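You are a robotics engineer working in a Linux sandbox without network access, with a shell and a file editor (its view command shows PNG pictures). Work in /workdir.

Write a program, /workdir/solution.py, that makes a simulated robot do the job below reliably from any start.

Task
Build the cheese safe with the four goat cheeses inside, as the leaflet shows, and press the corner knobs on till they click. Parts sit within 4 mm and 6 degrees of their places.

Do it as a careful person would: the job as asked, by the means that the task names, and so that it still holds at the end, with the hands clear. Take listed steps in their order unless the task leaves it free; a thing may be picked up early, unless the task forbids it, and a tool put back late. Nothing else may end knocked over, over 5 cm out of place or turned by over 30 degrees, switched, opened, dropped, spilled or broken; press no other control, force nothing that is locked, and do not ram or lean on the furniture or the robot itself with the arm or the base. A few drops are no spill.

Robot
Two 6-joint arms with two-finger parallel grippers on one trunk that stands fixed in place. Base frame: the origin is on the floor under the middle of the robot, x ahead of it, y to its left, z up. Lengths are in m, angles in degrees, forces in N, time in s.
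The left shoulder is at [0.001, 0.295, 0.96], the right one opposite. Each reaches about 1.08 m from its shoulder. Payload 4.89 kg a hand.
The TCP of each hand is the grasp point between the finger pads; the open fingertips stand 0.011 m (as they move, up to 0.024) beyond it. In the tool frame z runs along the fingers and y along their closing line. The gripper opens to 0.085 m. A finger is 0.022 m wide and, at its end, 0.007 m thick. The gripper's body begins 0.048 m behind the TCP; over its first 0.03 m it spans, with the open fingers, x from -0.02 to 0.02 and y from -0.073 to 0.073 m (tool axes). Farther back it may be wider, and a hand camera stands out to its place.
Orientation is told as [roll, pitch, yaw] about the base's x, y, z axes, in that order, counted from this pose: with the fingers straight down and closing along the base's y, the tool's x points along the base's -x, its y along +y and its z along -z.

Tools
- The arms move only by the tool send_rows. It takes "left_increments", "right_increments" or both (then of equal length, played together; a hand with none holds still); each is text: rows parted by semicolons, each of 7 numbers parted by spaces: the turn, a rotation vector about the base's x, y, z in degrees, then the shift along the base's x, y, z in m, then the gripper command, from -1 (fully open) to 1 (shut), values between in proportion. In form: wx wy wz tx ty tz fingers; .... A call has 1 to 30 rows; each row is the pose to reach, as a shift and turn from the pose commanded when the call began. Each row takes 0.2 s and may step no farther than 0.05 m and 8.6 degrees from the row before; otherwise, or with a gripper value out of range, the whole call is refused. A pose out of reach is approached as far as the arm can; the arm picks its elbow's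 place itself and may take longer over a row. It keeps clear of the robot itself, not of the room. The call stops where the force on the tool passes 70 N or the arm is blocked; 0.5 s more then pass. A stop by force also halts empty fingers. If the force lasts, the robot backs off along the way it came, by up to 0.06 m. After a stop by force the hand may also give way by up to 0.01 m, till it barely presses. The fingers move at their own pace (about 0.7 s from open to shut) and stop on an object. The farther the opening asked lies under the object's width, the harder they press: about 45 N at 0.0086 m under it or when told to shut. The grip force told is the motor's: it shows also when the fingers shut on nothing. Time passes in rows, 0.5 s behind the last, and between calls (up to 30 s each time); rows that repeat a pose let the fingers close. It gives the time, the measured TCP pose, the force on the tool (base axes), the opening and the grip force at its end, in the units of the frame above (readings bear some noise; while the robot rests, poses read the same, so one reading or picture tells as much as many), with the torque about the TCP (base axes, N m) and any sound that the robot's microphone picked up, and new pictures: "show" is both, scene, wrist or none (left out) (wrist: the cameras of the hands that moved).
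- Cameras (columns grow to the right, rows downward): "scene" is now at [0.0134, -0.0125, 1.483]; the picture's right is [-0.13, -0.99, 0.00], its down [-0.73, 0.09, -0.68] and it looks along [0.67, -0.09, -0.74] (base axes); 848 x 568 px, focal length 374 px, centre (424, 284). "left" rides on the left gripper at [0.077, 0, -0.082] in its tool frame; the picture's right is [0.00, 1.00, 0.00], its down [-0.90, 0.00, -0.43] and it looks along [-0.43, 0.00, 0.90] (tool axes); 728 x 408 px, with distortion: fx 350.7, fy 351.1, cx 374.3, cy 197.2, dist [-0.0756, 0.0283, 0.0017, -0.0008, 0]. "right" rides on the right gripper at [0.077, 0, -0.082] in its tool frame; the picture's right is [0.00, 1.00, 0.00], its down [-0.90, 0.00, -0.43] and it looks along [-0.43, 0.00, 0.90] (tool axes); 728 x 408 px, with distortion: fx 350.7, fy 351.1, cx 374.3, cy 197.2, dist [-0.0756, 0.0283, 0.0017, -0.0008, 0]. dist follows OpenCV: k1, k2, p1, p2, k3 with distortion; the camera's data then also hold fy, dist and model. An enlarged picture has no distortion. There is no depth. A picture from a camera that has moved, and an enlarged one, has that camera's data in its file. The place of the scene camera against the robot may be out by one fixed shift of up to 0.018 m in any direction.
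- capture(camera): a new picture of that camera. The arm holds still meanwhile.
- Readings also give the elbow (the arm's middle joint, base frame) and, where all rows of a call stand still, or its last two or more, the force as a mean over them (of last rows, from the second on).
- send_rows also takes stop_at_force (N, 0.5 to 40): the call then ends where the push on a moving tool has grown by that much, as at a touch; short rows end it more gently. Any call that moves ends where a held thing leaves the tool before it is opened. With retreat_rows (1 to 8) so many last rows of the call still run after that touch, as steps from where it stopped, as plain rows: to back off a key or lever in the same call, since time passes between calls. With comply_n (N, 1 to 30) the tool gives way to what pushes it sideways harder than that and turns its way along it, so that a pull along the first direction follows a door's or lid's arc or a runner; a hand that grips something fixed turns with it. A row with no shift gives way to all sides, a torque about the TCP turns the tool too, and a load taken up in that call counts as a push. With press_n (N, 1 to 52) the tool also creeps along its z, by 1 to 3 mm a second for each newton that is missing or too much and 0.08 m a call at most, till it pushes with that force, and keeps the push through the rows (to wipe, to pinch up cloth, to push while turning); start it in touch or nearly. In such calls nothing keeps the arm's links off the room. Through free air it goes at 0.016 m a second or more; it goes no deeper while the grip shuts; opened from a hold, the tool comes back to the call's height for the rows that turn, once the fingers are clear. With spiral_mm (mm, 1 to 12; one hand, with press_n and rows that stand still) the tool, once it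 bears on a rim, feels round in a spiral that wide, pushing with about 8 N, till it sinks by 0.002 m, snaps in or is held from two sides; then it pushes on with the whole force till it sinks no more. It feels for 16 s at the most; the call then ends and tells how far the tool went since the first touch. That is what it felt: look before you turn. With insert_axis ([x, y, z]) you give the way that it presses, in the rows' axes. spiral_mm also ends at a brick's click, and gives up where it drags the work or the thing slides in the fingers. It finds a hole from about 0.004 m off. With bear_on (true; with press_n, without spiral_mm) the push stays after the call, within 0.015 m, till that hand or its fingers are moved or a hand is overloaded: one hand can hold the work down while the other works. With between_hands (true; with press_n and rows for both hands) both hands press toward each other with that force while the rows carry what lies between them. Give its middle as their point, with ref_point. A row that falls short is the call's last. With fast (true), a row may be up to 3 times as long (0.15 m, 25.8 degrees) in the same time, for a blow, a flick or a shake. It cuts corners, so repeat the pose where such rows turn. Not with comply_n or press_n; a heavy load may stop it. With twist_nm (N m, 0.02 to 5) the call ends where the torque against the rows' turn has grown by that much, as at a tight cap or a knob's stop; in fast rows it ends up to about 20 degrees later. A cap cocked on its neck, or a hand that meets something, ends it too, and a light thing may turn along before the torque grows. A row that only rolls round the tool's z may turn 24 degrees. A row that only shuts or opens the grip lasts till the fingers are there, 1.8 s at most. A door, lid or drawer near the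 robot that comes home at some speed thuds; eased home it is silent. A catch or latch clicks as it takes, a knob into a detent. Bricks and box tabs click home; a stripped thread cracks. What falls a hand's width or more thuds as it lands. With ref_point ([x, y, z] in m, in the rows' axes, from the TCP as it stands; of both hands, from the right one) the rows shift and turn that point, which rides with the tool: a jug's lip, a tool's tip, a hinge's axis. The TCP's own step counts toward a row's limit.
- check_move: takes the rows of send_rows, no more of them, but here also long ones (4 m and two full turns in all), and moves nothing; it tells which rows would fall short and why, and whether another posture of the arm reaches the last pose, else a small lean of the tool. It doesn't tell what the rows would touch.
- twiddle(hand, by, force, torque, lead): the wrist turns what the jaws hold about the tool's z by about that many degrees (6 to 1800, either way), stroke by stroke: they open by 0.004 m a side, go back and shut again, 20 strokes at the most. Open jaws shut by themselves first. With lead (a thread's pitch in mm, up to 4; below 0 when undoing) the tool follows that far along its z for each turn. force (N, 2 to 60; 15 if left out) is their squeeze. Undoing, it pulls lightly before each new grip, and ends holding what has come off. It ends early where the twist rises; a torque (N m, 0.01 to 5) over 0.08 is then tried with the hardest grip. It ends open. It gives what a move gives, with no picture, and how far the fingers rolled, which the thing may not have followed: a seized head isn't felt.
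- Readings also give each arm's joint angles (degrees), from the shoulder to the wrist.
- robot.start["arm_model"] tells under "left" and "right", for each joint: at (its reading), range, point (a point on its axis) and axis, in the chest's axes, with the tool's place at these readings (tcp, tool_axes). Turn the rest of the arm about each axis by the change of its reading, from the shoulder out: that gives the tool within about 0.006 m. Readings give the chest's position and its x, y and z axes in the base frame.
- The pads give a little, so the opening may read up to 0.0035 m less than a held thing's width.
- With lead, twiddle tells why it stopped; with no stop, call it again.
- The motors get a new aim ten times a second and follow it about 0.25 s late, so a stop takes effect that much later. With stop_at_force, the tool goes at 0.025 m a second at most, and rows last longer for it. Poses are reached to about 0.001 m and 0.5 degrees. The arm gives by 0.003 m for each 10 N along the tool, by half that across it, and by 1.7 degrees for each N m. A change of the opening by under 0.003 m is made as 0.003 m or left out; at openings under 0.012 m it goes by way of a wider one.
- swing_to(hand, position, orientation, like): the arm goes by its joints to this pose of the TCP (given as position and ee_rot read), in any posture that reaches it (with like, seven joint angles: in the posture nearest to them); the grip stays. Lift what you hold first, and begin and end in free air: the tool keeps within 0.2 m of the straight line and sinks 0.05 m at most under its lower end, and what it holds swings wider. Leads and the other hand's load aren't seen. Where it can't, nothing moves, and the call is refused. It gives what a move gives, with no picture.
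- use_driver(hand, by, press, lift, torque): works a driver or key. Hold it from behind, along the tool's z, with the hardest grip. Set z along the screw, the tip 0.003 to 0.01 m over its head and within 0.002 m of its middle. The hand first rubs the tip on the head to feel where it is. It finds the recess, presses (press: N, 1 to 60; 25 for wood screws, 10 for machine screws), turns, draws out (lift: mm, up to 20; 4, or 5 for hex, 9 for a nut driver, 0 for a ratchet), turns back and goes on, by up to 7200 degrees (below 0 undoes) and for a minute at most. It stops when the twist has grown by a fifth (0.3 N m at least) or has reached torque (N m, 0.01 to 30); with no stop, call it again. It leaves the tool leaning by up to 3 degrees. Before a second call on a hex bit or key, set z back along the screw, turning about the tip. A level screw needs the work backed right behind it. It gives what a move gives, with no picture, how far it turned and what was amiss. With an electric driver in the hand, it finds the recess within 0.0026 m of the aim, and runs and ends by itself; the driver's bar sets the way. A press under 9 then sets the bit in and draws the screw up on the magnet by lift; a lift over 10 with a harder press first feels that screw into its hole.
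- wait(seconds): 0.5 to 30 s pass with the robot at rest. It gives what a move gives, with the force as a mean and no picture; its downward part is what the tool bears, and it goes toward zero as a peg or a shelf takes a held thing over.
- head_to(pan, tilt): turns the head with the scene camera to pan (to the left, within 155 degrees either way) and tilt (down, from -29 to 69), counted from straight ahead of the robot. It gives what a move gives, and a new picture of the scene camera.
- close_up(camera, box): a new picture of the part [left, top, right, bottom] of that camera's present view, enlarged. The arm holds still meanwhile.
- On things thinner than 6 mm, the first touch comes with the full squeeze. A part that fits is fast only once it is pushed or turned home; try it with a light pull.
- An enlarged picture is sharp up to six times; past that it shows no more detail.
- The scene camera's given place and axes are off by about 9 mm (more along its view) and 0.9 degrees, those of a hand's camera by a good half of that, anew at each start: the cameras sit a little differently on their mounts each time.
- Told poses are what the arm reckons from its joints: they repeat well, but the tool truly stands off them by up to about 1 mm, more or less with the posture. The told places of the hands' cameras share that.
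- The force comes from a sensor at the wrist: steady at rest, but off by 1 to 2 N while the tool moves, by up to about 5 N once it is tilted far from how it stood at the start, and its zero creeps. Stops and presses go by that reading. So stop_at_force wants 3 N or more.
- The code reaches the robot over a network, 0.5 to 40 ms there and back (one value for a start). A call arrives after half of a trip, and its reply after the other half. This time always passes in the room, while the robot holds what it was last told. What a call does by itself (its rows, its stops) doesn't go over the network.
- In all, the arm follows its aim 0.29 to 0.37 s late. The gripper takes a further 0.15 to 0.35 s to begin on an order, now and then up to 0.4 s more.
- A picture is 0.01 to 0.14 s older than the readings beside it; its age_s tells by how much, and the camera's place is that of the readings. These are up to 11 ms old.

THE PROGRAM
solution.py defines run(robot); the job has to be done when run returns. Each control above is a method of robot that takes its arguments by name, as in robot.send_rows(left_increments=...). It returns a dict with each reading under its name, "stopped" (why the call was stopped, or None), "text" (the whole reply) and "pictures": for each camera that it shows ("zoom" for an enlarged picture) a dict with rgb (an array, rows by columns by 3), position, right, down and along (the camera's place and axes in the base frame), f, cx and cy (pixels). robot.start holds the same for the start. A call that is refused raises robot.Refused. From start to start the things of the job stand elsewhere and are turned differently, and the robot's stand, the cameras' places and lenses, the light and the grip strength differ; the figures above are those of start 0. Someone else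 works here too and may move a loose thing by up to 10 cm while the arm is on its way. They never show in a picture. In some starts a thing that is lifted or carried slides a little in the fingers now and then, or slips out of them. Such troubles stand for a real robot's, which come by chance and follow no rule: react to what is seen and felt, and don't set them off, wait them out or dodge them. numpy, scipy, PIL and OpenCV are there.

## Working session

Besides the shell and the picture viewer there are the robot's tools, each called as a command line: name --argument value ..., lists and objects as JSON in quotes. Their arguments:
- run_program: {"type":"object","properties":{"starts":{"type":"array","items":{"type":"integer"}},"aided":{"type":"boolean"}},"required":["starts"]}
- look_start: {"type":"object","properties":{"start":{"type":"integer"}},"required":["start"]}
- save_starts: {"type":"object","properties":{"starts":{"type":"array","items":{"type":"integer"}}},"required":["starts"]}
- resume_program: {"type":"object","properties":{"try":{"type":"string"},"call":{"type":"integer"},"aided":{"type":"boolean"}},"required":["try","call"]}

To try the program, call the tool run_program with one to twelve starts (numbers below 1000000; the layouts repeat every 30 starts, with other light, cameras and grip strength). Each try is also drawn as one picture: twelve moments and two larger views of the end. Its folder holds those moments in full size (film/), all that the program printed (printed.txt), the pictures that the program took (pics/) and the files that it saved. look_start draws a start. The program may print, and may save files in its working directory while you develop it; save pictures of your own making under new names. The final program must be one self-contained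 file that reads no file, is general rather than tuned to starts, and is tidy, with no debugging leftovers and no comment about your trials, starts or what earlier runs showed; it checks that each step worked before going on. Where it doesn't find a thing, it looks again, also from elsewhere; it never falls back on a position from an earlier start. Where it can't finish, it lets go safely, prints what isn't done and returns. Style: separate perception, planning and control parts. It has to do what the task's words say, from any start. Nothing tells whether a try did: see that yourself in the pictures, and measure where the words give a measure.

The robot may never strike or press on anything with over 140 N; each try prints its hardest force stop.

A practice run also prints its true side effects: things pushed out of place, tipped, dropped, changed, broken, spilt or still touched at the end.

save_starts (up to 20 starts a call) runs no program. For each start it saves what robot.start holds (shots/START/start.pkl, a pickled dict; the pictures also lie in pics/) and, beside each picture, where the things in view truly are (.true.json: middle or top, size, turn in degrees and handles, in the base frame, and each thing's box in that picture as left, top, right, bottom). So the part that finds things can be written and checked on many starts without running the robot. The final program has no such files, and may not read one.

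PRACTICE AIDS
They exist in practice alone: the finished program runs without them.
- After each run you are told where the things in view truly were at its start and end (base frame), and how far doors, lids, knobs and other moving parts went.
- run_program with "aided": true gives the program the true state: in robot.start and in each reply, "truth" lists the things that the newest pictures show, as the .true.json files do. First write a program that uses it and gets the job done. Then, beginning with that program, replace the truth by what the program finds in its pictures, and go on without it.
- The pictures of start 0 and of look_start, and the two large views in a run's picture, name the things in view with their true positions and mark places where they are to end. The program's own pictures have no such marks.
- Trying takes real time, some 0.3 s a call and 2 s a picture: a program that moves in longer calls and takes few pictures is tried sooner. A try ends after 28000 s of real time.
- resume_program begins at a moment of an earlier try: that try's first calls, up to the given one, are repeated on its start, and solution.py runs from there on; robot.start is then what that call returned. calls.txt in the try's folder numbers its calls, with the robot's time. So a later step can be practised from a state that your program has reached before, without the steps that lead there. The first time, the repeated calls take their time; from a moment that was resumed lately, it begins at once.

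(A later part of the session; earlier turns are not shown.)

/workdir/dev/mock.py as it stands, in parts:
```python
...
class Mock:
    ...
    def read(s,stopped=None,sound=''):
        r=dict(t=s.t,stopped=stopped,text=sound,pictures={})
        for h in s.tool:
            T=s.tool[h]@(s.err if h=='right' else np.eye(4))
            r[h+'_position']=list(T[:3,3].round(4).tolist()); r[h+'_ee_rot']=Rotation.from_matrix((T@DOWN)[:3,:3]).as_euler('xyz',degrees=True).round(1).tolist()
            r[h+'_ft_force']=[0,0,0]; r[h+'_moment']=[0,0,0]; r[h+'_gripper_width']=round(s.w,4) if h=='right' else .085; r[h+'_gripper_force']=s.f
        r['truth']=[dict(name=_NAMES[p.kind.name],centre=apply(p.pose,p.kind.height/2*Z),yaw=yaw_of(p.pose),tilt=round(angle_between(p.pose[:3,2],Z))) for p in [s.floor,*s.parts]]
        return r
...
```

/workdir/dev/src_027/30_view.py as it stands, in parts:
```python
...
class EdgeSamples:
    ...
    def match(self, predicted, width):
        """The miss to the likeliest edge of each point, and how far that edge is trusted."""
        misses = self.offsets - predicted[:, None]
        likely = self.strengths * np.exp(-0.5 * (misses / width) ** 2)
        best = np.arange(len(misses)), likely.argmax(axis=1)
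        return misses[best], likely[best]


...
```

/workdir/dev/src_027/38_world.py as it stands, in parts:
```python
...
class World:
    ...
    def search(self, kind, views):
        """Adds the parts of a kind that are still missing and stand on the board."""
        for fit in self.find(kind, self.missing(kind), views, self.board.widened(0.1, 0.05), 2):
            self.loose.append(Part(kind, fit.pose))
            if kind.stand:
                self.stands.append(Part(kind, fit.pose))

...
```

View /tmp/z.png

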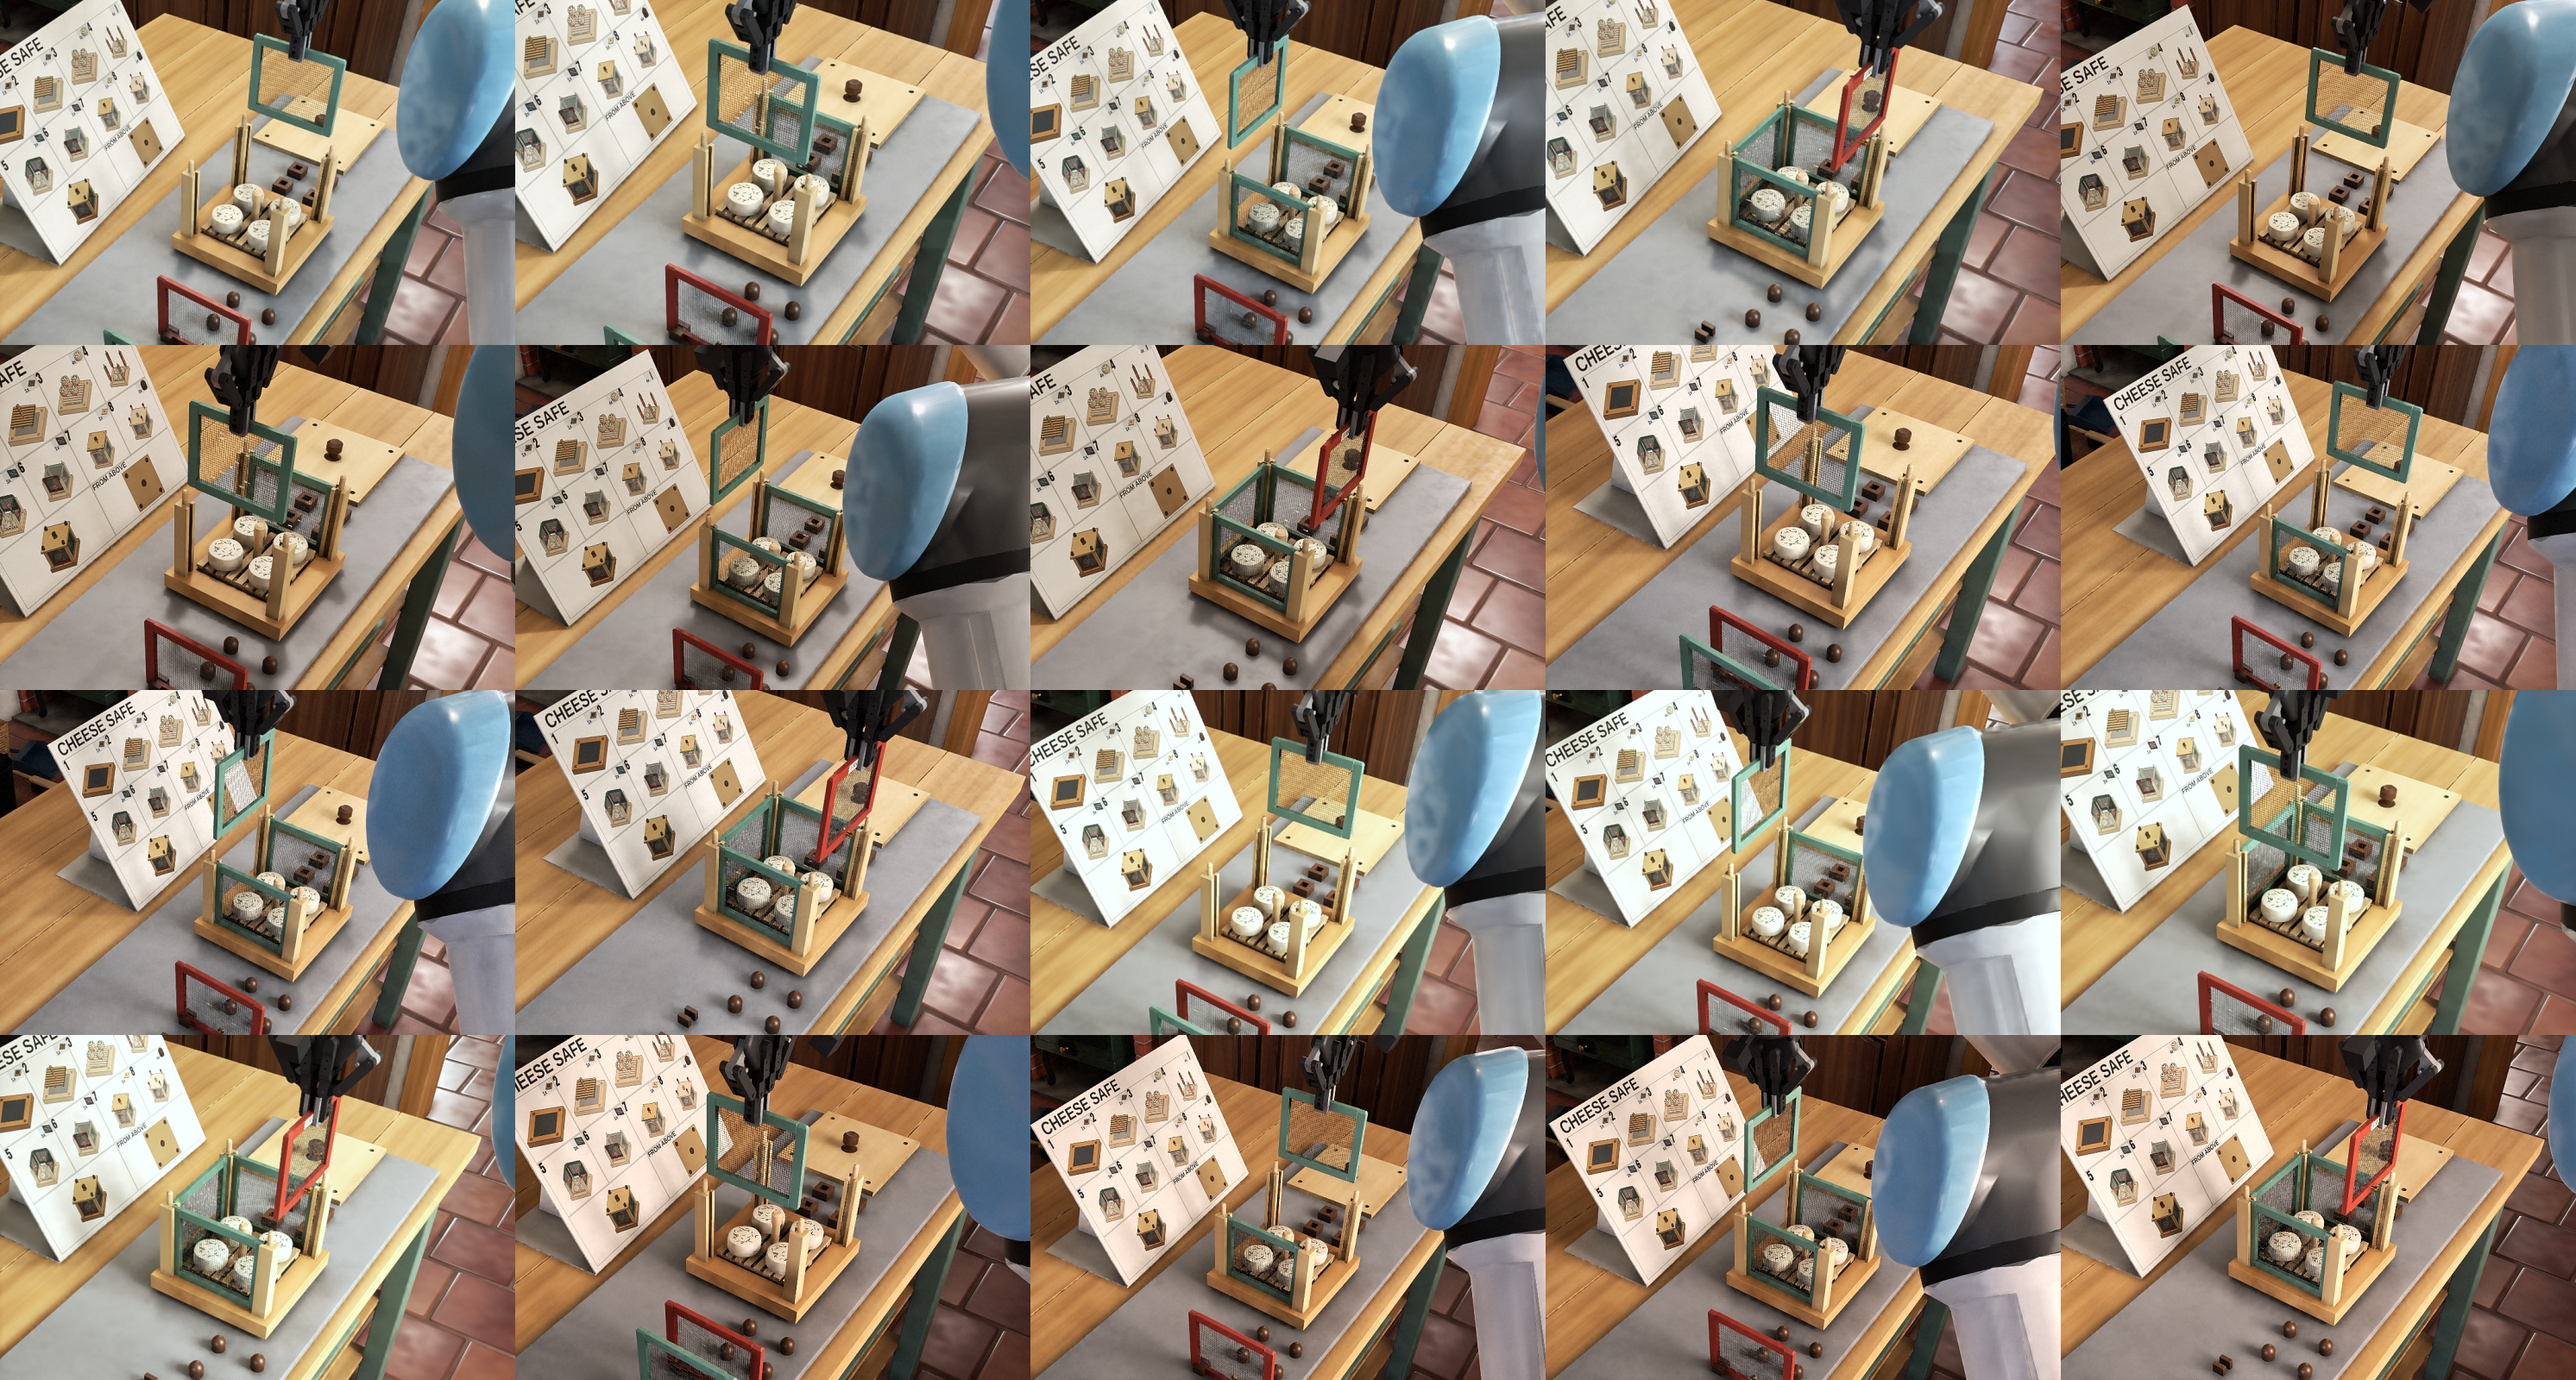

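```bash
cd /workdir; python - <<'EOF'
import glob,re,collections
tot=collections.Counter()
for f in sorted(glob.glob('runs/0[12]*/log.txt')):
    if f[5:8] not in ('012','013','018','025','026','028','029'): continue
    L=open(f).read().split('\n')
    for i,l in enumerate(L):
        m=re.match(r' held (\w+ ?\w*) q ([\d.]+)/(\d+) vs grip \((\S+) (\S+) (\S+) mm; (\S+) (\S+) (\S+)\)(.*)',l)
        if not m: continue
        k=m[1]; v=[float(x) for x in m.groups()[3:9]]; tot[k]+=1
        tilt=re.search(r'tilt (\d+)',m[10]); er=re.search(r'err\((\S+) (\S+) (\S+);',m[10])
        big=max(abs(v[0]),abs(v[1]),abs(v[2]))>2.2 or max(abs(v[3]),abs(v[4]))>1.5 or (er and abs(float(er[3]))>2.2)
        nxt=[x.strip() for x in L[i+1:i+9] if 'gap ' in x or 'pressed' in x][:3]
        if 'panel' not in k and (big or k!='knob' and any(float(x.split()[-1])>0.002 for x in nxt)): print(f[5:17],i,l[6:150],[x.split(') ')[-1].replace(k,'') for x in nxt])
print(tot)
EOF
sed -n '/^def snap/,/^def fit_mount/p' src/30_view.py
```

```text
012_start322 161 cheese q 0.97/354 vs grip (-0.6 -0.5 -2.3 mm; -0.5 0.5 0.0) err(0.5 0.3 0.8; yaw -2.1 tilt 0) ['-0.0009']
012_start322 198 post q 0.90/590 vs grip (1.7 0.1 -3.6 mm; 0.1 -0.2 -0.1) err(1.1 -0.4 -0.1; yaw -0.1 tilt 1) ['-0.0005']
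012_start322 327 roof q 0.97/1797 vs grip (-0.8 -0.9 -2.8 mm; 0.3 -0.3 1.6) err(-0.1 -0.6 0.3; yaw -0.3 tilt 1) ['0.0007']
012_start322 367 knob q 0.98/135 vs grip (-0.1 -0.2 -0.0 mm; -0.0 0.0 0.0) err(148.8 -1.3 21.4; yaw -4.0 tilt 0) ['-0.0004']
012_start322 387 knob q 1.00/135 vs grip (0.6 -0.5 -0.3 mm; -0.0 -0.1 0.0) err(2.0 147.6 21.8; yaw -3.5 tilt 0) ['0.0008']
012_start322 408 knob q 1.00/135 vs grip (1.0 0.2 -0.3 mm; 0.0 -0.1 -0.0) err(152.5 148.9 20.0; yaw -4.1 tilt 0) ['0.0008']
012_start323 236 post q 0.97/850 vs grip (0.1 -1.0 -4.7 mm; 0.6 0.0 0.0) err(0.1 -1.7 -0.9; yaw 0.3 tilt 0) ['-0.0012']
012_start323 371 knob q 1.00/114 vs grip (-0.1 -0.2 0.0 mm; 0.0 -0.0 -0.0) err(270.8 33.0 180.3; yaw 0.1 tilt 0) ['0.0003']
012_start323 406 knob q 0.88/123 vs grip (0.6 -0.6 -0.4 mm; -0.1 -0.1 -0.0) err(0.7 148.2 21.9; yaw 0.3 tilt 0) ['0.0002']
012_start323 425 knob q 1.00/129 vs grip (1.0 0.1 -0.2 mm; 0.0 -0.1 0.0) err(150.3 150.3 21.1; yaw -0.0 tilt 0) ['-0.0001']
012_start324 145 cheese q 0.97/321 vs grip (-0.2 0.1 -4.5 mm; -0.0 0.0 0.0) err(0.1 0.9 -0.5; yaw 1.2 tilt 0) ['-0.0014']
012_start324 370 knob q 0.97/120 vs grip (-0.1 -0.3 -0.1 mm; -0.0 0.0 0.0) err(270.5 32.3 180.2; yaw 0.2 tilt 0) ['0.0009']
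012_start324 406 knob q 0.89/135 vs grip (0.8 -0.8 -0.4 mm; -0.1 -0.1 -0.0) err(0.4 148.4 21.1; yaw -1.1 tilt 0) ['-0.0006']
012_start324 425 knob q 1.00/129 vs grip (1.4 0.4 -0.2 mm; 0.0 -0.1 0.0) err(152.1 149.3 21.5; yaw -0.8 tilt 0) ['-0.0001']
012_start325 163 cheese q 0.67/423 vs grip (-1.2 0.8 0.9 mm; 4.3 4.2 -0.0) err(-0.1 -0.1 2.4; yaw 15.1 tilt 25) ['0.0087']
012_start325 167 cheese q 0.63/435 vs grip (-0.1 -0.1 -0.0 mm; -0.0 -0.0 -0.0) err(-0.4 -0.9 1.8; yaw 14.9 tilt 21) ['0.0087']
012_start325 174 cheese q 0.55/429 vs grip (-0.0 0.1 -0.1 mm; 0.0 0.0 -0.0) err(-0.1 0.1 1.8; yaw 15.0 tilt 18) ['0.0079']
012_start325 181 cheese q 0.56/432 vs grip (0.0 0.1 0.5 mm; 0.0 0.0 -0.0) err(-0.7 0.1 1.4; yaw 14.9 tilt 17) ['0.0066']
012_start325 188 cheese q 0.61/417 vs grip (-0.9 1.2 0.1 mm; 4.3 4.3 0.0) err(-0.7 0.2 -0.2; yaw 15.2 tilt 14) []
012_start325 192 cheese q 0.76/420 vs grip (-0.8 0.7 -0.2 mm; 4.3 4.3 -0.0) err(-0.2 0.4 -0.5; yaw 15.1 tilt 13) ['0.0037']
012_start325 196 cheese q 0.76/423 vs grip (-0.0 -0.1 -0.1 mm; 0.1 0.1 -0.0) err(0.0 0.4 -0.8; yaw 14.4 tilt 15) ['0.0037', '0.0026']
012_start325 225 cheese q 0.60/357 vs grip (-0.5 -0.0 0.9 mm; 0.1 0.1 -0.0) err(-0.3 -0.5 2.9; yaw 13.8 tilt 21) ['0.0072']
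012_start325 232 cheese q 0.65/366 vs grip (-0.7 0.1 1.2 mm; 0.1 0.1 -0.0) err(-0.5 0.2 2.3; yaw 14.3 tilt 18) ['0.008']
012_start325 239 cheese q 0.62/357 vs grip (-0.2 0.3 -0.0 mm; -0.0 -0.0 0.0) err(-0.9 0.3 1.9; yaw 12.8 tilt 14) ['0.0056']
012_start325 246 cheese q 0.70/330 vs grip (-0.2 0.4 -0.6 mm; 0.1 0.1 0.0) err(-0.4 0.2 0.2; yaw 11.8 tilt 9) ['0.003', '-0.0001']
012_start325 272 cheese q 0.65/432 vs grip (-1.0 0.4 0.0 mm; 2.1 2.1 0.0) err(0.6 -0.2 1.8; yaw 11.9 tilt 19) ['0.0061']
012_start325 276 cheese q 0.59/432 vs grip (0.0 0.1 0.5 mm; 0.0 0.0 0.0) err(0.4 -0.4 3.0; yaw 11.9 tilt 17) ['0.0061']
012_start325 283 cheese q 0.51/426 vs grip (-0.2 0.6 -0.2 mm; -0.0 -0.0 -0.0) err(-0.3 0.7 1.3; yaw 11.4 tilt 15) ['0.0054']
012_start325 290 cheese q 0.68/399 vs grip (-1.3 1.5 0.1 mm; 4.4 4.3 -0.0) err(0.1 0.2 -0.1; yaw 12.1 tilt 12) ['0.0025']
012_start325 294 cheese q 0.70/399 vs grip (0.0 0.1 -0.0 mm; 0.1 0.1 -0.0) err(-0.5 0.1 -0.2; yaw 11.9 tilt 9) ['0.0025']
012_start325 535 roof q 0.96/1738 vs grip (-1.8 -4.8 -6.4 mm; 0.5 -1.2 1.4) err(-0.4 -0.7 -0.2; yaw 0.5 tilt 1) ['0.004']
012_start325 539 roof q 0.97/1737 vs grip (-0.0 0.0 -0.1 mm; 0.0 -0.1 0.1) err(-0.6 -1.0 -0.3; yaw 0.3 tilt 0) ['0.004', 'pressed  0.0039']
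012_start325 548 roof q 0.96/1709 vs grip (-0.6 -0.9 -2.6 mm; -0.3 0.4 0.9) err(-0.1 -0.2 0.1; yaw 0.2 tilt 1) ['0.0013']
012_start325 583 knob q 1.00/135 vs grip (0.3 -0.3 0.3 mm; 0.0 -0.0 0.0) err(-149.6 -1.9 20.9; yaw -0.1 tilt 0) ['0.0012']
012_start325 601 knob q 1.00/132 vs grip (0.4 -0.1 0.0 mm; -0.0 -0.0 -0.0) err(-148.3 150.2 21.2; yaw 0.5 tilt 0) ['0.0006']
012_start325 620 knob q 0.89/132 vs grip (0.3 -0.0 -0.1 mm; 2.9 -0.0 -0.0) err(1.4 149.4 12.3; yaw 0.1 tilt 0) ['0.001']
012_start325 624 knob q 0.98/135 vs grip (0.1 0.0 -0.1 mm; -0.1 -0.0 0.0) err(-1.4 148.9 21.7; yaw 0.1 tilt 0) ['0.001']
012_start326 390 knob q 1.00/69 vs grip (-1.0 -4.2 0.1 mm; 0.0 0.0 -0.0) err(-0.8 -5.0 -5.0; yaw -1.7 tilt 1) ['pressed from above 0.0006 1']
012_start326 408 knob q 0.98/135 vs grip (-0.0 -0.5 -0.0 mm; -0.1 0.0 0.0) err(-0.1 147.5 20.2; yaw -2.2 tilt 0) ['-0.002']
012_start326 414 knob q 0.96/75 vs grip (-0.5 -2.1 0.9 mm; 0.0 -0.0 -0.0) err(0.4 146.4 -3.2; yaw -1.8 tilt 0) ['pressed from above 0.0007 1']
012_start326 436 knob q 0.98/129 vs grip (0.6 -0.5 -0.0 mm; -0.0 -0.0 -0.0) err(150.5 -1.5 19.4; yaw -1.0 tilt 0) ['-0.0011']
012_start326 442 knob q 0.92/72 vs grip (2.1 -2.0 1.3 mm; -4.2 -4.2 -0.0) err(152.4 -1.2 -14.3; yaw -0.9 tilt 0) ['pressed from above 0.0009 1']
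012_start326 462 knob q 1.00/132 vs grip (0.8 -0.0 -0.2 mm; -0.0 -0.1 0.0) err(152.8 147.5 20.2; yaw -0.8 tilt 0) ['-0.0023']
012_start326 468 knob q 0.96/69 vs grip (1.0 -0.3 1.0 mm; 1.6 5.8 -0.0) err(153.1 148.7 6.1; yaw -0.8 tilt 0) ['pressed from above 0.0008 1']
012_start328 181 post q 0.82/626 vs grip (2.6 1.0 -1.5 mm; 0.4 -0.0 -0.3) err(3.5 0.3 -0.6; yaw 0.5 tilt 0) ['0.0178']
012_start328 188 post q 0.85/623 vs grip (0.2 -0.0 0.1 mm; -0.0 0.1 -0.1) err(4.1 0.4 -1.4; yaw 0.3 tilt 0) ['0.0177', '0.0176']
012_start328 207 post q 0.84/616 vs grip (-0.7 -0.1 0.0 mm; -0.1 0.3 -0.1) err(4.7 0.5 -1.3; yaw 0.2 tilt 1) ['0.0179', '0.0177']
012_start328 238 post q 0.92/636 vs grip (-5.8 -0.3 -0.1 mm; -0.1 2.7 -0.1) err(3.5 0.5 -0.8; yaw 0.1 tilt 1) ['-0.0012']
012_start328 406 knob q 0.95/129 vs grip (-0.3 -0.8 0.1 mm; -0.0 0.0 0.0) err(270.5 33.1 180.5; yaw -0.5 tilt 0) ['-0.0']
012_start328 441 knob q 1.00/126 vs grip (0.8 -0.4 -0.5 mm; -0.1 -0.1 -0.0) err(2.2 149.0 21.4; yaw -0.1 tilt 0) ['0.0008']
012_start328 460 knob q 1.00/129 vs grip (0.7 0.4 -0.2 mm; 0.1 -0.1 0.0) err(151.8 149.9 20.5; yaw -0.4 tilt 0) ['0.0007']
012_start329 219 post q 0.92/583 vs grip (1.9 0.6 -3.8 mm; 0.1 0.4 -0.0) err(2.2 0.6 -2.5; yaw -0.1 tilt 1) ['-0.002']
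012_start329 366 knob q 1.00/129 vs grip (-0.1 -0.6 0.1 mm; -0.0 0.0 0.0) err(269.7 31.2 180.5; yaw 0.1 tilt 0) ['0.0012']
012_start329 402 knob q 0.93/129 vs grip (0.3 -0.2 -0.5 mm; -0.1 -0.1 -0.0) err(0.3 148.3 21.5; yaw 0.2 tilt 0) ['0.0002']
012_start329 421 knob q 0.93/138 vs grip (-0.1 0.1 -0.0 mm; -0.1 -0.0 0.0) err(149.6 149.5 21.2; yaw -0.0 tilt 0) ['0.0004']
012_start330 345 knob q 1.00/123 vs grip (-0.3 -0.4 0.1 mm; -0.0 0.0 -0.0) err(270.3 32.8 180.1; yaw 0.1 tilt 0) ['0.0007']
012_start330 351 knob q 1.00/60 vs grip (-1.3 -4.1 0.2 mm; 0.0 -0.0 0.0) err(270.1 30.4 154.9; yaw 0.1 tilt 0) ['pressed from above 0.0009 1']
012_start330 376 knob q 1.00/63 vs grip (-0.4 -0.9 0.8 mm; 5.8 -1.6 -0.0) err(-0.6 -3.0 -2.6; yaw -2.0 tilt 1) ['pressed from above 0.0007 1']
012_start330 396 knob q 0.95/132 vs grip (0.3 -0.5 -0.0 mm; -0.0 -0.0 0.0) err(0.4 -152.1 20.8; yaw 0.0 tilt 0) ['0.0008']
012_start330 402 knob q 0.96/72 vs grip (2.9 -3.1 0.2 mm; 0.0 -0.0 -0.0) err(3.1 -152.4 -2.4; yaw 0.0 tilt 0) ['pressed from above 0.0008 1']
012_start330 432 knob q 1.00/123 vs grip (0.5 0.7 -0.3 mm; 0.1 -0.0 0.0) err(151.1 0.8 20.3; yaw 0.1 tilt 0) ['0.0004']
012_start330 438 knob q 1.00/60 vs grip (2.2 3.7 0.3 mm; -0.0 0.0 -0.0) err(154.0 5.2 -4.0; yaw -0.0 tilt 0) ['pressed from above 0.0011 1']
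012_start331 485 knob q 0.97/114 vs grip (0.1 -0.4 0.2 mm; 0.0 -0.0 0.0) err(150.2 -1.4 20.6; yaw -0.8 tilt 0) ['0.0008']
012_start331 504 knob q 1.00/114 vs grip (0.5 -0.1 -0.2 mm; -0.0 -0.1 0.0) err(0.7 149.3 20.3; yaw -0.6 tilt 0) ['0.0008']
012_start331 523 knob q 1.00/120 vs grip (0.0 0.2 -0.2 mm; 0.0 -0.1 -0.0) err(151.4 148.9 21.1; yaw -0.9 tilt 0) ['-0.0008']
012_start332 174 cheese q 0.92/306 vs grip (-0.7 -1.0 0.7 mm; -2.1 1.2 0.0) err(0.1 0.8 1.0; yaw 0.5 tilt 0) ['0.0']
012_start332 378 knob q 1.00/60 vs grip (-2.0 -7.5 -5.1 mm; -0.0 0.0 0.0) err(-2.6 -8.5 -7.6; yaw -4.4 tilt 1) ['-0.0022']
012_start332 381 knob q 0.62/117 vs grip (0.8 3.1 0.5 mm; 0.1 -0.0 -0.0) err(-1.7 -5.1 -7.1; yaw -4.4 tilt 1) ['-0.0022']
012_start332 387 knob q 0.80/60 vs grip (-0.9 -3.8 -0.0 mm; 0.0 0.0 0.0) err(-2.5 -10.1 -9.5; yaw -1.5 tilt 42) ['-0.0076']
012_start332 391 knob q 0.54/123 vs grip (-1.2 -4.4 -4.9 mm; -0.0 0.0 -0.0) err(-3.8 -14.1 -14.6; yaw -1.5 tilt 42) ['-0.0076']
012_start332 397 knob q 0.71/63 vs grip (0.0 0.1 -0.0 mm; -0.0 0.0 0.0) err(-2.7 -9.7 -9.8; yaw -0.9 tilt 43) ['-0.0072']
012_start332 401 knob q 0.44/117 vs grip (0.0 0.1 -0.1 mm; -0.0 0.0 0.0) err(-3.2 -9.7 -9.4; yaw -1.4 tilt 44) ['-0.0072']
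012_start332 407 knob q 0.71/63 vs grip (0.1 0.1 -0.0 mm; -0.0 0.0 0.0) err(-2.8 -9.7 -9.6; yaw -0.9 tilt 43) ['-0.0078']
012_start332 434 knob q 1.00/117 vs grip (0.2 0.1 -0.1 mm; 0.0 -0.0 0.0) err(117.9 16.9 181.6; yaw 13.7 tilt 85) ['0.0001']
012_start332 453 knob q 0.78/120 vs grip (-1.3 -2.4 -4.8 mm; 0.0 -0.0 -0.0) err(1.8 4.0 -1.8; yaw 26.2 tilt 84) ['0.0047']
012_start332 457 knob q 0.78/120 vs grip (0.1 0.1 -0.1 mm; 0.0 -0.0 0.0) err(1.5 3.9 -2.6; yaw 26.7 tilt 84) ['0.0047']
012_start332 463 knob q 0.82/51 vs grip (6.8 11.7 0.3 mm; -0.0 0.0 -0.0) err(8.8 15.1 -15.9; yaw 28.7 tilt 82) ['-0.0083']
012_start332 467 knob q 0.54/105 vs grip (-0.0 -0.0 -0.0 mm; 0.0 -0.0 -0.0) err(8.7 15.1 -15.8; yaw 28.7 tilt 83) ['-0.0083']
012_start332 473 knob q 0.89/54 vs grip (-0.1 -0.1 -0.0 mm; 0.0 -0.0 -0.0) err(8.9 15.6 -16.4; yaw 28.8 tilt 82) ['-0.0083']
012_start332 477 knob q 0.49/105 vs grip (0.1 -0.0 0.0 mm; 0.0 -0.0 -0.0) err(8.5 15.1 -16.0; yaw 28.3 tilt 83) ['-0.0083']
012_start332 483 knob q 0.89/54 vs grip (-0.0 -0.0 0.0 mm; 0.0 -0.0 0.0) err(8.1 15.3 -16.1; yaw 28.3 tilt 82) ['-0.0085']
012_start332 487 knob q 0.56/108 vs grip (0.3 0.6 0.1 mm; 2.6 -1.5 -0.0) err(7.8 14.4 -16.3; yaw 28.8 tilt 82) ['-0.0085']
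012_start332 493 knob q 0.89/54 vs grip (0.1 0.1 0.1 mm; 0.0 -0.0 -0.0) err(8.5 15.5 -16.1; yaw 28.8 tilt 82) ['-0.0089']
012_start332 523 knob q 0.79/117 vs grip (-0.4 -0.7 -0.2 mm; -0.0 0.0 -0.0) err(-1.0 -0.2 3.4; yaw 28.8 tilt 89) ['0.0097']
012_start332 539 knob q 0.79/57 vs grip (3.6 6.3 -0.3 mm; 0.0 -0.0 0.0) err(3.6 6.4 -10.3; yaw 37.8 tilt 121) ['-0.0031']
012_start332 543 knob q 0.53/108 vs grip (3.6 6.0 -5.3 mm; -0.0 0.0 -0.0) err(6.7 12.1 -15.5; yaw 37.3 tilt 122) ['-0.0031']
012_start332 549 knob q 0.78/54 vs grip (-0.1 0.0 -0.0 mm; 0.0 -0.0 -0.0) err(3.2 6.3 -10.7; yaw 37.8 tilt 121) ['pressed from above -0.0047 0']
012_start332 1141 knob q 1.00/123 vs grip (-0.1 0.1 -0.1 mm; 0.0 0.1 -0.0) err(-20.8 12.3 24.0; yaw 41.6 tilt 90) ['0.0006']
012_start332 1159 knob q 1.00/123 vs grip (0.8 0.4 -0.1 mm; 0.0 -0.1 -0.0) err(128.4 -137.1 24.2; yaw 42.0 tilt 90) ['-0.0004']
013_start334 233 cheese q 0.90/351 vs grip (-0.5 -1.0 0.9 mm; -2.1 1.2 -0.0) err(-0.7 0.3 0.2; yaw 0.1 tilt 0) ['-0.0009']
013_start334 470 knob q 1.00/135 vs grip (0.6 -0.2 -0.2 mm; -0.0 -0.1 -0.0) err(121.2 182.8 179.7; yaw 0.1 tilt 0) ['0.0003']
013_start334 493 knob q 1.00/138 vs grip (0.7 -0.2 -0.0 mm; 0.0 -0.1 -0.0) err(122.3 31.8 180.5; yaw 0.2 tilt 0) ['0.001']
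013_start334 517 knob q 1.00/141 vs grip (1.0 -0.2 -0.1 mm; -0.0 -0.1 0.0) err(272.8 183.6 180.3; yaw 0.1 tilt 0) ['-0.0015']
013_start335 211 post q 0.89/549 vs grip (-0.2 0.3 -0.5 mm; 0.1 0.4 -0.2) err(0.1 -0.1 -0.8; yaw -0.5 tilt 0) ['0.0193']
013_start335 482 knob q 1.00/111 vs grip (0.6 0.1 -0.1 mm; -0.0 -0.0 0.0) err(121.4 184.6 178.9; yaw -0.2 tilt 0) ['0.0001']
013_start335 505 knob q 1.00/114 vs grip (0.8 0.4 0.1 mm; 0.0 -0.0 -0.0) err(273.2 182.9 179.6; yaw -0.1 tilt 0) ['-0.0001']
013_start335 627 knob q 0.61/132 vs grip (3.7 0.0 1.4 mm; 0.0 -6.0 0.0) err(153.7 1.8 6.1; yaw -0.3 tilt 0) ['0.0102']
013_start335 631 knob q 0.59/132 vs grip (0.3 -0.0 0.1 mm; 0.0 -0.0 0.0) err(150.0 0.7 22.8; yaw -0.3 tilt 0) ['0.0102']
013_start335 638 knob q 0.59/132 vs grip (0.4 -0.0 0.2 mm; 0.0 -0.0 -0.0) err(151.1 0.3 20.5; yaw -0.3 tilt 0) ['0.0093', '0.0095']
013_start335 657 knob q 0.59/132 vs grip (0.4 -0.0 0.2 mm; 0.0 -0.0 -0.0) err(152.6 0.6 20.4; yaw -0.3 tilt 0) ['0.0092', '0.0095']
013_start335 681 knob q 0.55/114 vs grip (0.3 -0.1 0.0 mm; -0.0 -0.0 0.0) err(151.6 0.8 20.3; yaw -0.9 tilt 0) ['0.0085', '-0.0007']
013_start336 418 knob q 1.00/132 vs grip (0.6 -0.0 -0.6 mm; 0.0 -0.2 -0.0) err(120.9 32.2 180.1; yaw 0.5 tilt 0) ['0.0002', "pressed from above 0.0007 Counter({'snap': 1})"]
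013_start336 445 knob q 1.00/135 vs grip (0.4 -0.1 -0.4 mm; -0.0 -0.1 -0.0) err(120.2 183.5 179.9; yaw 0.4 tilt 0) ['0.0004', "pressed from above 0.0008 Counter({'snap': 1})"]
013_start336 473 knob q 1.00/132 vs grip (0.8 0.2 -0.5 mm; 0.0 -0.1 -0.0) err(270.7 183.8 179.5; yaw 0.5 tilt 0) ['0.0001', "pressed from above 0.0007 Counter({'snap': 1})"]
013_start337 211 post q 0.77/550 vs grip (0.8 3.5 -1.2 mm; 0.4 -0.3 0.2) err(0.6 3.0 0.3; yaw -0.2 tilt 0) ['0.0183']
013_start337 218 post q 0.81/551 vs grip (-0.2 0.2 -0.4 mm; -0.0 0.1 0.0) err(0.9 3.2 0.2; yaw -0.3 tilt 0) ['0.0177', '0.0177']
013_start337 433 knob q 1.00/126 vs grip (1.0 -0.3 -0.4 mm; -0.0 -0.1 0.0) err(121.1 183.6 181.2; yaw -0.2 tilt 0) ['0.0004', "pressed from above 0.0007 Counter({'snap': 1})"]
013_start337 460 knob q 1.00/126 vs grip (0.4 0.1 -0.5 mm; 0.0 -0.1 -0.0) err(272.1 182.4 180.9; yaw -0.2 tilt 0) ['-0.0027', "pressed from above 0.0006 Counter({'snap': 1})"]
013_start337 488 knob q 1.00/132 vs grip (1.0 0.1 -0.3 mm; 0.0 -0.1 0.0) err(272.5 34.0 180.3; yaw -0.3 tilt 0) ['-0.003', "pressed from above 0.0004 Counter({'snap': 1})"]
013_start338 112 cheese q 0.89/291 vs grip (-0.1 0.7 -0.3 mm; 2.9 0.8 -0.0) err(0.0 -0.1 -0.4; yaw 0.0 tilt 0) ['-0.0015']
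013_start338 262 post q 0.29/732 vs grip (0.5 -0.3 0.2 mm; -0.0 -0.1 -0.1) err(5.8 2.8 20.9; yaw 0.8 tilt 6) ['0.0194']
013_start338 266 post q 0.38/738 vs grip (3.0 -0.3 -8.2 mm; -0.1 -0.5 -0.2) err(7.2 3.5 6.0; yaw 0.1 tilt 6) ['0.0194']
013_start338 273 post q 0.66/714 vs grip (-3.9 -0.3 0.6 mm; -0.3 0.5 -0.2) err(1.8 -0.1 -1.6; yaw -0.1 tilt 5) ['0.0169', '0.0168']
013_start338 292 post q 0.84/678 vs grip (-7.6 -0.1 0.6 mm; 0.0 3.2 -0.1) err(-1.5 0.1 -1.5; yaw 0.3 tilt 4) ['-0.0021']
013_start338 296 post q 0.90/684 vs grip (-0.0 -0.0 -0.6 mm; 0.0 -0.2 -0.0) err(-1.5 0.7 -2.4; yaw 0.0 tilt 1) ['-0.0021']
013_start338 462 knob q 1.00/126 vs grip (1.0 -0.4 -0.3 mm; -0.0 -0.1 0.0) err(121.6 181.9 179.4; yaw 0.0 tilt 0) ['-0.0022', "pressed from above 0.0007 Counter({'snap': 1})"]
013_start338 489 knob q 1.00/123 vs grip (1.0 0.1 -0.3 mm; 0.0 -0.1 0.0) err(272.3 181.6 179.3; yaw -0.0 tilt 0) ['-0.0014', "pressed from above 0.001 Counter({'snap': 1})"]
013_start338 517 knob q 1.00/129 vs grip (0.9 0.1 -0.2 mm; 0.0 -0.1 -0.0) err(272.2 30.5 178.4; yaw 0.1 tilt 0) ['-0.0025', "pressed from above 0.0008 Counter({'snap': 1})"]
013_start339 422 knob q 1.00/129 vs grip (0.6 0.1 0.3 mm; -0.0 0.0 0.0) err(120.7 182.8 179.0; yaw 0.4 tilt 0) ['0.0009', "pressed from above 0.0018 Counter({'snap': 1})"]
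013_start339 449 knob q 1.00/132 vs grip (0.8 0.1 0.5 mm; 0.0 0.1 0.0) err(271.9 34.0 179.1; yaw 0.0 tilt 0) ['-0.0022', "pressed from above 0.0018 Counter({'snap': 1})"]
013_start339 477 knob q 1.00/135 vs grip (0.2 0.4 0.3 mm; -0.0 0.0 0.0) err(271.8 185.4 178.5; yaw -0.2 tilt 0) ['0.0002', "pressed from above 0.0018 Counter({'snap': 1})"]
013_start340 416 knob q 1.00/138 vs grip (0.4 -0.0 -0.7 mm; 0.0 -0.2 -0.0) err(120.3 184.8 179.5; yaw 0.2 tilt 0) ['0.0011', "pressed from above 0.0 Counter({'snap': 1})"]
013_start340 443 knob q 1.00/135 vs grip (0.6 0.1 -0.5 mm; 0.0 -0.1 0.0) err(271.1 33.4 180.1; yaw -0.1 tilt 0) ['0.0006', "pressed from above -0.0002 Counter({'snap': 1})"]
013_start340 471 knob q 0.91/132 vs grip (1.5 0.1 -0.3 mm; 0.0 -0.1 0.0) err(271.2 183.1 179.9; yaw 0.2 tilt 0) ['-0.0002', "pressed from above 0.0001 Counter({'snap': 1})"]
013_start341 112 cheese q 0.92/354 vs grip (0.1 0.5 -1.1 mm; 2.8 0.7 -0.0) err(0.1 1.1 -0.0; yaw 0.2 tilt 0) ['-0.0016']
013_start341 138 cheese q 0.88/435 vs grip (0.1 0.6 -0.9 mm; 2.8 0.7 -0.0) err(0.1 0.2 -0.2; yaw 0.2 tilt 0) ['-0.0021']
013_start341 242 post q 0.81/687 vs grip (-0.3 -0.1 -11.3 mm; -0.1 -0.6 -0.1) err(-0.3 0.4 -1.1; yaw -0.1 tilt 0) ['-0.0014']
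013_start341 434 knob q 1.00/129 vs grip (1.0 -0.3 -0.5 mm; -0.0 -0.1 0.0) err(271.6 33.4 179.6; yaw 0.0 tilt 0) ['-0.0006']
013_start341 457 knob q 1.00/141 vs grip (1.0 0.0 -0.5 mm; -0.0 -0.1 -0.0) err(271.7 182.9 181.4; yaw 0.1 tilt 0) ['-0.0005']
013_start341 481 knob q 1.00/144 vs grip (1.0 0.0 -0.4 mm; 0.0 -0.2 0.0) err(121.8 184.0 180.3; yaw 0.2 tilt 0) ['0.0002']
013_start342 211 cheese q 0.96/165 vs grip (1.0 1.3 -2.8 mm; 2.1 -2.1 -0.0) err(1.2 0.4 -0.7; yaw -2.8 tilt 0) []
013_start342 215 cheese q 0.98/288 vs grip (-0.8 -0.8 0.3 mm; -2.1 2.1 0.0) err(0.3 0.5 -0.6; yaw -2.9 tilt 3) ['-0.0018']
013_start342 268 post q 0.86/720 vs grip (0.8 -0.5 -2.9 mm; -0.1 -0.9 -0.0) err(-1.3 -0.9 -0.4; yaw -0.4 tilt 1) ['-0.0001']
013_start342 307 post q 0.92/867 vs grip (10.6 0.5 0.1 mm; 0.3 -4.9 0.2) err(-0.9 -0.1 0.5; yaw -0.5 tilt 4) ['0.0003']
013_start343 425 knob q 1.00/111 vs grip (0.8 -0.3 -0.3 mm; -0.0 -0.1 0.0) err(120.3 182.1 179.8; yaw -0.1 tilt 0) ['0.0006']
013_start343 448 knob q 0.95/114 vs grip (0.9 -0.3 -0.3 mm; -0.0 -0.1 -0.0) err(272.7 180.0 180.0; yaw 0.3 tilt 0) ['-0.001']
013_start343 472 knob q 1.00/129 vs grip (0.9 0.0 -0.2 mm; -0.0 -0.1 -0.0) err(121.5 31.5 180.3; yaw 0.1 tilt 0) ['0.0005']
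013_start343 512 knob q 1.00/114 vs grip (0.6 0.5 0.1 mm; 0.0 -0.0 -0.0) err(269.8 180.7 179.5; yaw 0.3 tilt 0) ['0.0191', '0.0193']
013_start343 624 knob q 0.91/129 vs grip (0.0 -0.5 0.3 mm; -0.1 -0.1 -0.0) err(116.5 180.2 181.4; yaw 0.0 tilt 0) ['-0.0001']
013_start344 185 cheese q 0.92/333 vs grip (-0.6 -0.9 -0.1 mm; -2.4 1.3 0.0) err(1.3 -0.3 -0.6; yaw -0.4 tilt 0) ['-0.0005']
013_start344 262 post q 0.87/753 vs grip (0.5 -0.5 -2.7 mm; -0.2 -0.9 -0.1) err(-0.9 1.3 -3.2; yaw -0.5 tilt 0) ['-0.0015']
013_start344 421 knob q 1.00/132 vs grip (0.9 -0.1 -0.4 mm; -0.0 -0.1 -0.0) err(122.6 182.4 179.6; yaw -0.3 tilt 0) ['-0.0003', "pressed from above 0.0004 Counter({'snap': 1})"]
013_start344 448 knob q 1.00/132 vs grip (0.5 0.3 -0.4 mm; 0.0 -0.1 -0.0) err(271.4 184.6 178.1; yaw -0.5 tilt 0) ['-0.0004', "pressed from above 0.0001 Counter({'snap': 1})"]
013_start344 476 knob q 1.00/132 vs grip (0.9 0.3 -0.3 mm; 0.0 -0.1 -0.0) err(123.0 32.5 178.3; yaw -0.1 tilt 0) ['0.0012', "pressed from above 0.0005 Counter({'snap': 1})"]
013_start345 417 knob q 0.95/123 vs grip (0.8 -0.0 -0.3 mm; -0.0 -0.1 0.0) err(120.3 183.7 178.8; yaw -0.3 tilt 0) ['0.0006', "pressed from above 0.0003 Counter({'snap': 1})"]
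013_start345 444 knob q 1.00/123 vs grip (0.5 0.0 -0.3 mm; 0.0 -0.1 0.0) err(121.1 33.0 178.6; yaw -0.2 tilt 0) ['0.0009', "pressed from above 0.0008 Counter({'snap': 1})"]
013_start345 472 knob q 0.90/120 vs grip (1.1 -0.2 -0.1 mm; -0.0 -0.1 0.0) err(309.6 106.4 179.2; yaw 14.7 tilt 0) ['-0.0', "pressed from above 0.0004 Counter({'snap': 1})"]
018_start346 373 cheese q 0.95/330 vs grip (-0.7 -0.7 0.6 mm; -2.2 1.3 -0.0) err(-1.1 0.3 0.1; yaw 0.3 tilt 0) ['-0.0012']
018_start347 185 cheese q 0.93/321 vs grip (-0.7 -1.0 0.7 mm; -2.1 1.2 -0.0) err(0.5 0.1 0.2; yaw -0.6 tilt 0) ['-0.0006']
018_start347 424 knob q 1.00/120 vs grip (1.0 -0.3 -0.1 mm; -0.0 -0.1 0.0) err(122.4 180.9 180.2; yaw -0.4 tilt 0) ['-0.0001']
018_start347 447 knob q 1.00/132 vs grip (0.2 -0.2 -0.2 mm; -0.0 -0.1 -0.0) err(121.9 31.9 179.6; yaw -0.4 tilt 0) ['0.0012', "pressed from above 0.0007 Counter({'snap': 1})"]
018_start347 475 knob q 1.00/126 vs grip (0.6 -0.0 -0.0 mm; 0.0 -0.0 -0.0) err(273.4 181.2 179.2; yaw -0.2 tilt 0) ['-0.0009']
025_start394 187 cheese q 0.85/306 vs grip (-0.6 -0.7 0.4 mm; -2.3 1.3 -0.0)  ['-0.0007']
025_start395 236 post q 0.89/453 vs grip (-0.3 -0.4 -0.4 mm; -0.3 0.3 -0.0)  ['0.0192']
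025_start397 112 cheese q 0.91/273 vs grip (0.1 0.4 -0.4 mm; 2.9 0.8 -0.0)  ['-0.0']
025_start399 128 cheese q 0.95/240 vs grip (-0.0 0.1 -12.0 mm; 0.1 0.0 -0.0)  ['-0.0009']
025_start400 231 post q 0.80/559 vs grip (0.7 0.3 -0.7 mm; -0.0 -0.2 -0.0)  ['0.0199']
025_start400 238 post q 0.82/549 vs grip (-0.1 0.2 -0.4 mm; 0.1 0.2 -0.0)  ['0.0196', '0.0198']
025_start401 187 cheese q 0.89/315 vs grip (-0.0 -0.6 0.8 mm; -2.2 1.3 0.0)  ['-0.0009']
025_start402 225 cheese q 0.93/324 vs grip (-0.2 -0.7 0.7 mm; -2.2 1.3 0.0)  ['-0.0007']
025_start403 187 cheese q 0.89/369 vs grip (-0.4 -0.7 0.4 mm; -2.2 1.3 -0.0)  ['-0.0006']
025_start405 189 cheese q 0.92/336 vs grip (-0.7 -0.8 -2.4 mm; -0.5 0.3 -0.0)  ['-0.0011']
026_start406 499 roof q 0.99/1563 vs grip (0.1 0.0 -0.4 mm; 0.1 0.1 0.1)  ['0.0042', 'pressed  0.0038']
026_start406 508 roof q 0.99/1525 vs grip (-1.3 -2.3 -2.9 mm; -0.6 0.5 1.0)  ['0.0146', 'pressed  0.0145']
026_start406 517 roof q 0.61/1433 vs grip (0.1 3.0 -4.8 mm; 4.4 -2.3 -0.1)  ['0.0011']
026_start406 521 roof q 0.90/1400 vs grip (-1.2 -2.7 2.5 mm; 1.0 0.3 0.5)  ['0.0011']
026_start407 238 post q 0.87/633 vs grip (0.2 -0.7 0.5 mm; -0.5 -0.0 -0.0)  ['0.0198']
026_start407 293 post q 0.86/738 vs grip (0.1 0.3 -3.5 mm; 0.6 -0.1 0.1)  ['-0.0008']
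026_start409 225 cheese q 0.93/273 vs grip (0.2 0.5 -2.9 mm; 0.1 -0.1 -0.0)  ['-0.0011']
026_start409 513 knob q 1.00/129 vs grip (1.5 -0.2 0.1 mm; -1.6 -5.9 0.0)  ['0.002']
026_start409 693 knob q 0.95/120 vs grip (0.1 1.0 0.2 mm; 6.0 0.0 0.0)  ['-0.0001']
026_start413 187 cheese q 0.92/339 vs grip (-0.4 -0.8 0.5 mm; -2.2 1.2 0.0)  ['-0.0005']
026_start416 212 post q 0.72/531 vs grip (-0.3 0.1 -0.3 mm; 0.2 0.5 -0.0)  ['0.0196']
026_start417 334 post q 0.86/534 vs grip (0.7 -0.2 -3.8 mm; -0.5 -0.1 0.2)  ['-0.0009']
026_start417 554 knob q 0.94/108 vs grip (12.9 -3.9 -5.0 mm; -0.0 -0.1 0.0)  ['0.0003']
028_start425 187 cheese q 0.83/309 vs grip (-0.9 -1.1 0.8 mm; -2.1 1.2 0.0) err(-0.1 0.8 0.8; yaw -0.4 tilt 0) ['-0.0008']
028_start425 424 knob q 1.00/123 vs grip (0.4 0.2 0.0 mm; 0.0 -0.1 -0.0) err(273.1 183.2 178.9; yaw 0.1 tilt 0) ['-0.0005']
028_start425 447 knob q 1.00/123 vs grip (0.4 0.3 -0.0 mm; 0.0 -0.1 -0.0) err(121.5 184.9 180.9; yaw -0.4 tilt 0) ['0.0006']
028_start425 471 knob q 1.00/129 vs grip (0.5 0.2 0.2 mm; 0.0 -0.1 0.0) err(122.4 33.9 181.3; yaw -0.3 tilt 0) ['0.0007']
028_start429 234 post q 0.93/441 vs grip (0.0 -0.4 -3.7 mm; -0.4 0.0 -0.0) err(0.3 1.0 -1.3; yaw -0.5 tilt 0) ['-0.0008']
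028_start429 415 knob q 1.00/117 vs grip (0.5 -0.1 -0.0 mm; -0.0 -0.1 -0.0) err(120.8 182.9 179.9; yaw 0.3 tilt 0) ['0.0002']
028_start429 438 knob q 1.00/114 vs grip (0.6 -0.1 0.2 mm; -0.0 -0.1 -0.0) err(121.8 32.1 180.1; yaw 0.8 tilt 0) ['0.0007']
028_start429 462 knob q 1.00/117 vs grip (0.3 -0.1 -0.3 mm; -0.0 -0.1 0.0) err(309.1 104.8 179.4; yaw 15.7 tilt 0) ['-0.0002']
029_start338 136 cheese q 0.93/315 vs grip (0.2 -0.3 0.5 mm; -2.0 -2.0 0.0) err(0.2 0.7 0.5; yaw 0.1 tilt 0) ['-0.0007']
029_start427 212 post q 0.71/594 vs grip (5.8 0.4 -13.2 mm; 0.1 -3.3 0.0) err(1.4 0.8 3.9; yaw 0.5 tilt 2) []
029_start427 218 post q 0.87/573 vs grip (-4.1 -0.3 -3.5 mm; -0.1 2.6 0.0) err(0.9 0.1 -0.6; yaw 0.1 tilt 3) []
Counter({'cheese': 267, 'post': 238, 'knob': 228, 'gauze panel': 177, 'rack': 60, 'front panel': 57, 'roof': 54})
def snap(shape, guesses, views, others, span=0.016, pitch=0.002):
    """The level shift of one of the guessed poses that puts most of the outline near edges."""
    offsets = np.arange(-span, span + pitch / 2, pitch)
    shifts = np.array(list(itertools.product(offsets, offsets, (0.0,))))
    scores = np.zeros((len(guesses), len(shifts)))
    for guess, score in zip(guesses, scores):
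        groups = [EdgeSamples(view, shape, guess, others, count=120) for view in views]
        groups = [group for group in groups if len(group.points)]
        score += sum(group.support(shifts) for group in groups)
        score /= 20 + sum(group.spacing * len(group.points) for group in groups)
    guess, index = np.unravel_index(scores.argmax(), scores.shape)
    return guesses[guess] @ shift(shifts[index])


def fit_shape(shape, guess, views, spread, others=(), axes=None, reaches=(0.005, 0.002, 0.001)):
    """Refines a pose. spread holds its three shifts and three turns about axes (or its own)."""
    axes = guess if axes is None else axes
    relative = inverse(axes) @ guess

    def posed(values):
        return axes @ shift(values[:3]) @ turn(values[3:]) @ relative

    values, *support = adjust(
        lambda values, reach: [EdgeSamples(view, shape, posed(values), others, reach) for view in views],
        lambda values, group: group.predicted(posed(values)), spread, reaches)
    return Fit(rigid(posed(values)), *support)


def align(view, sights):
    """Takes out a view's own small turn, by known things: (shape, pose, the bodies around it)."""
    values = adjust(
        lambda values, reach: [EdgeSamples(view, *sight, reach, count=100) for sight in sights],
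        lambda values, group: group.predicted(group.pose, view.pose @ turn(values)), (0.25, 0.25, 0.25),
        (0.002,))[0]
    view.mount = view.mount @ turn(values)


def fit_mount(shape, guess, views, doubt):
```

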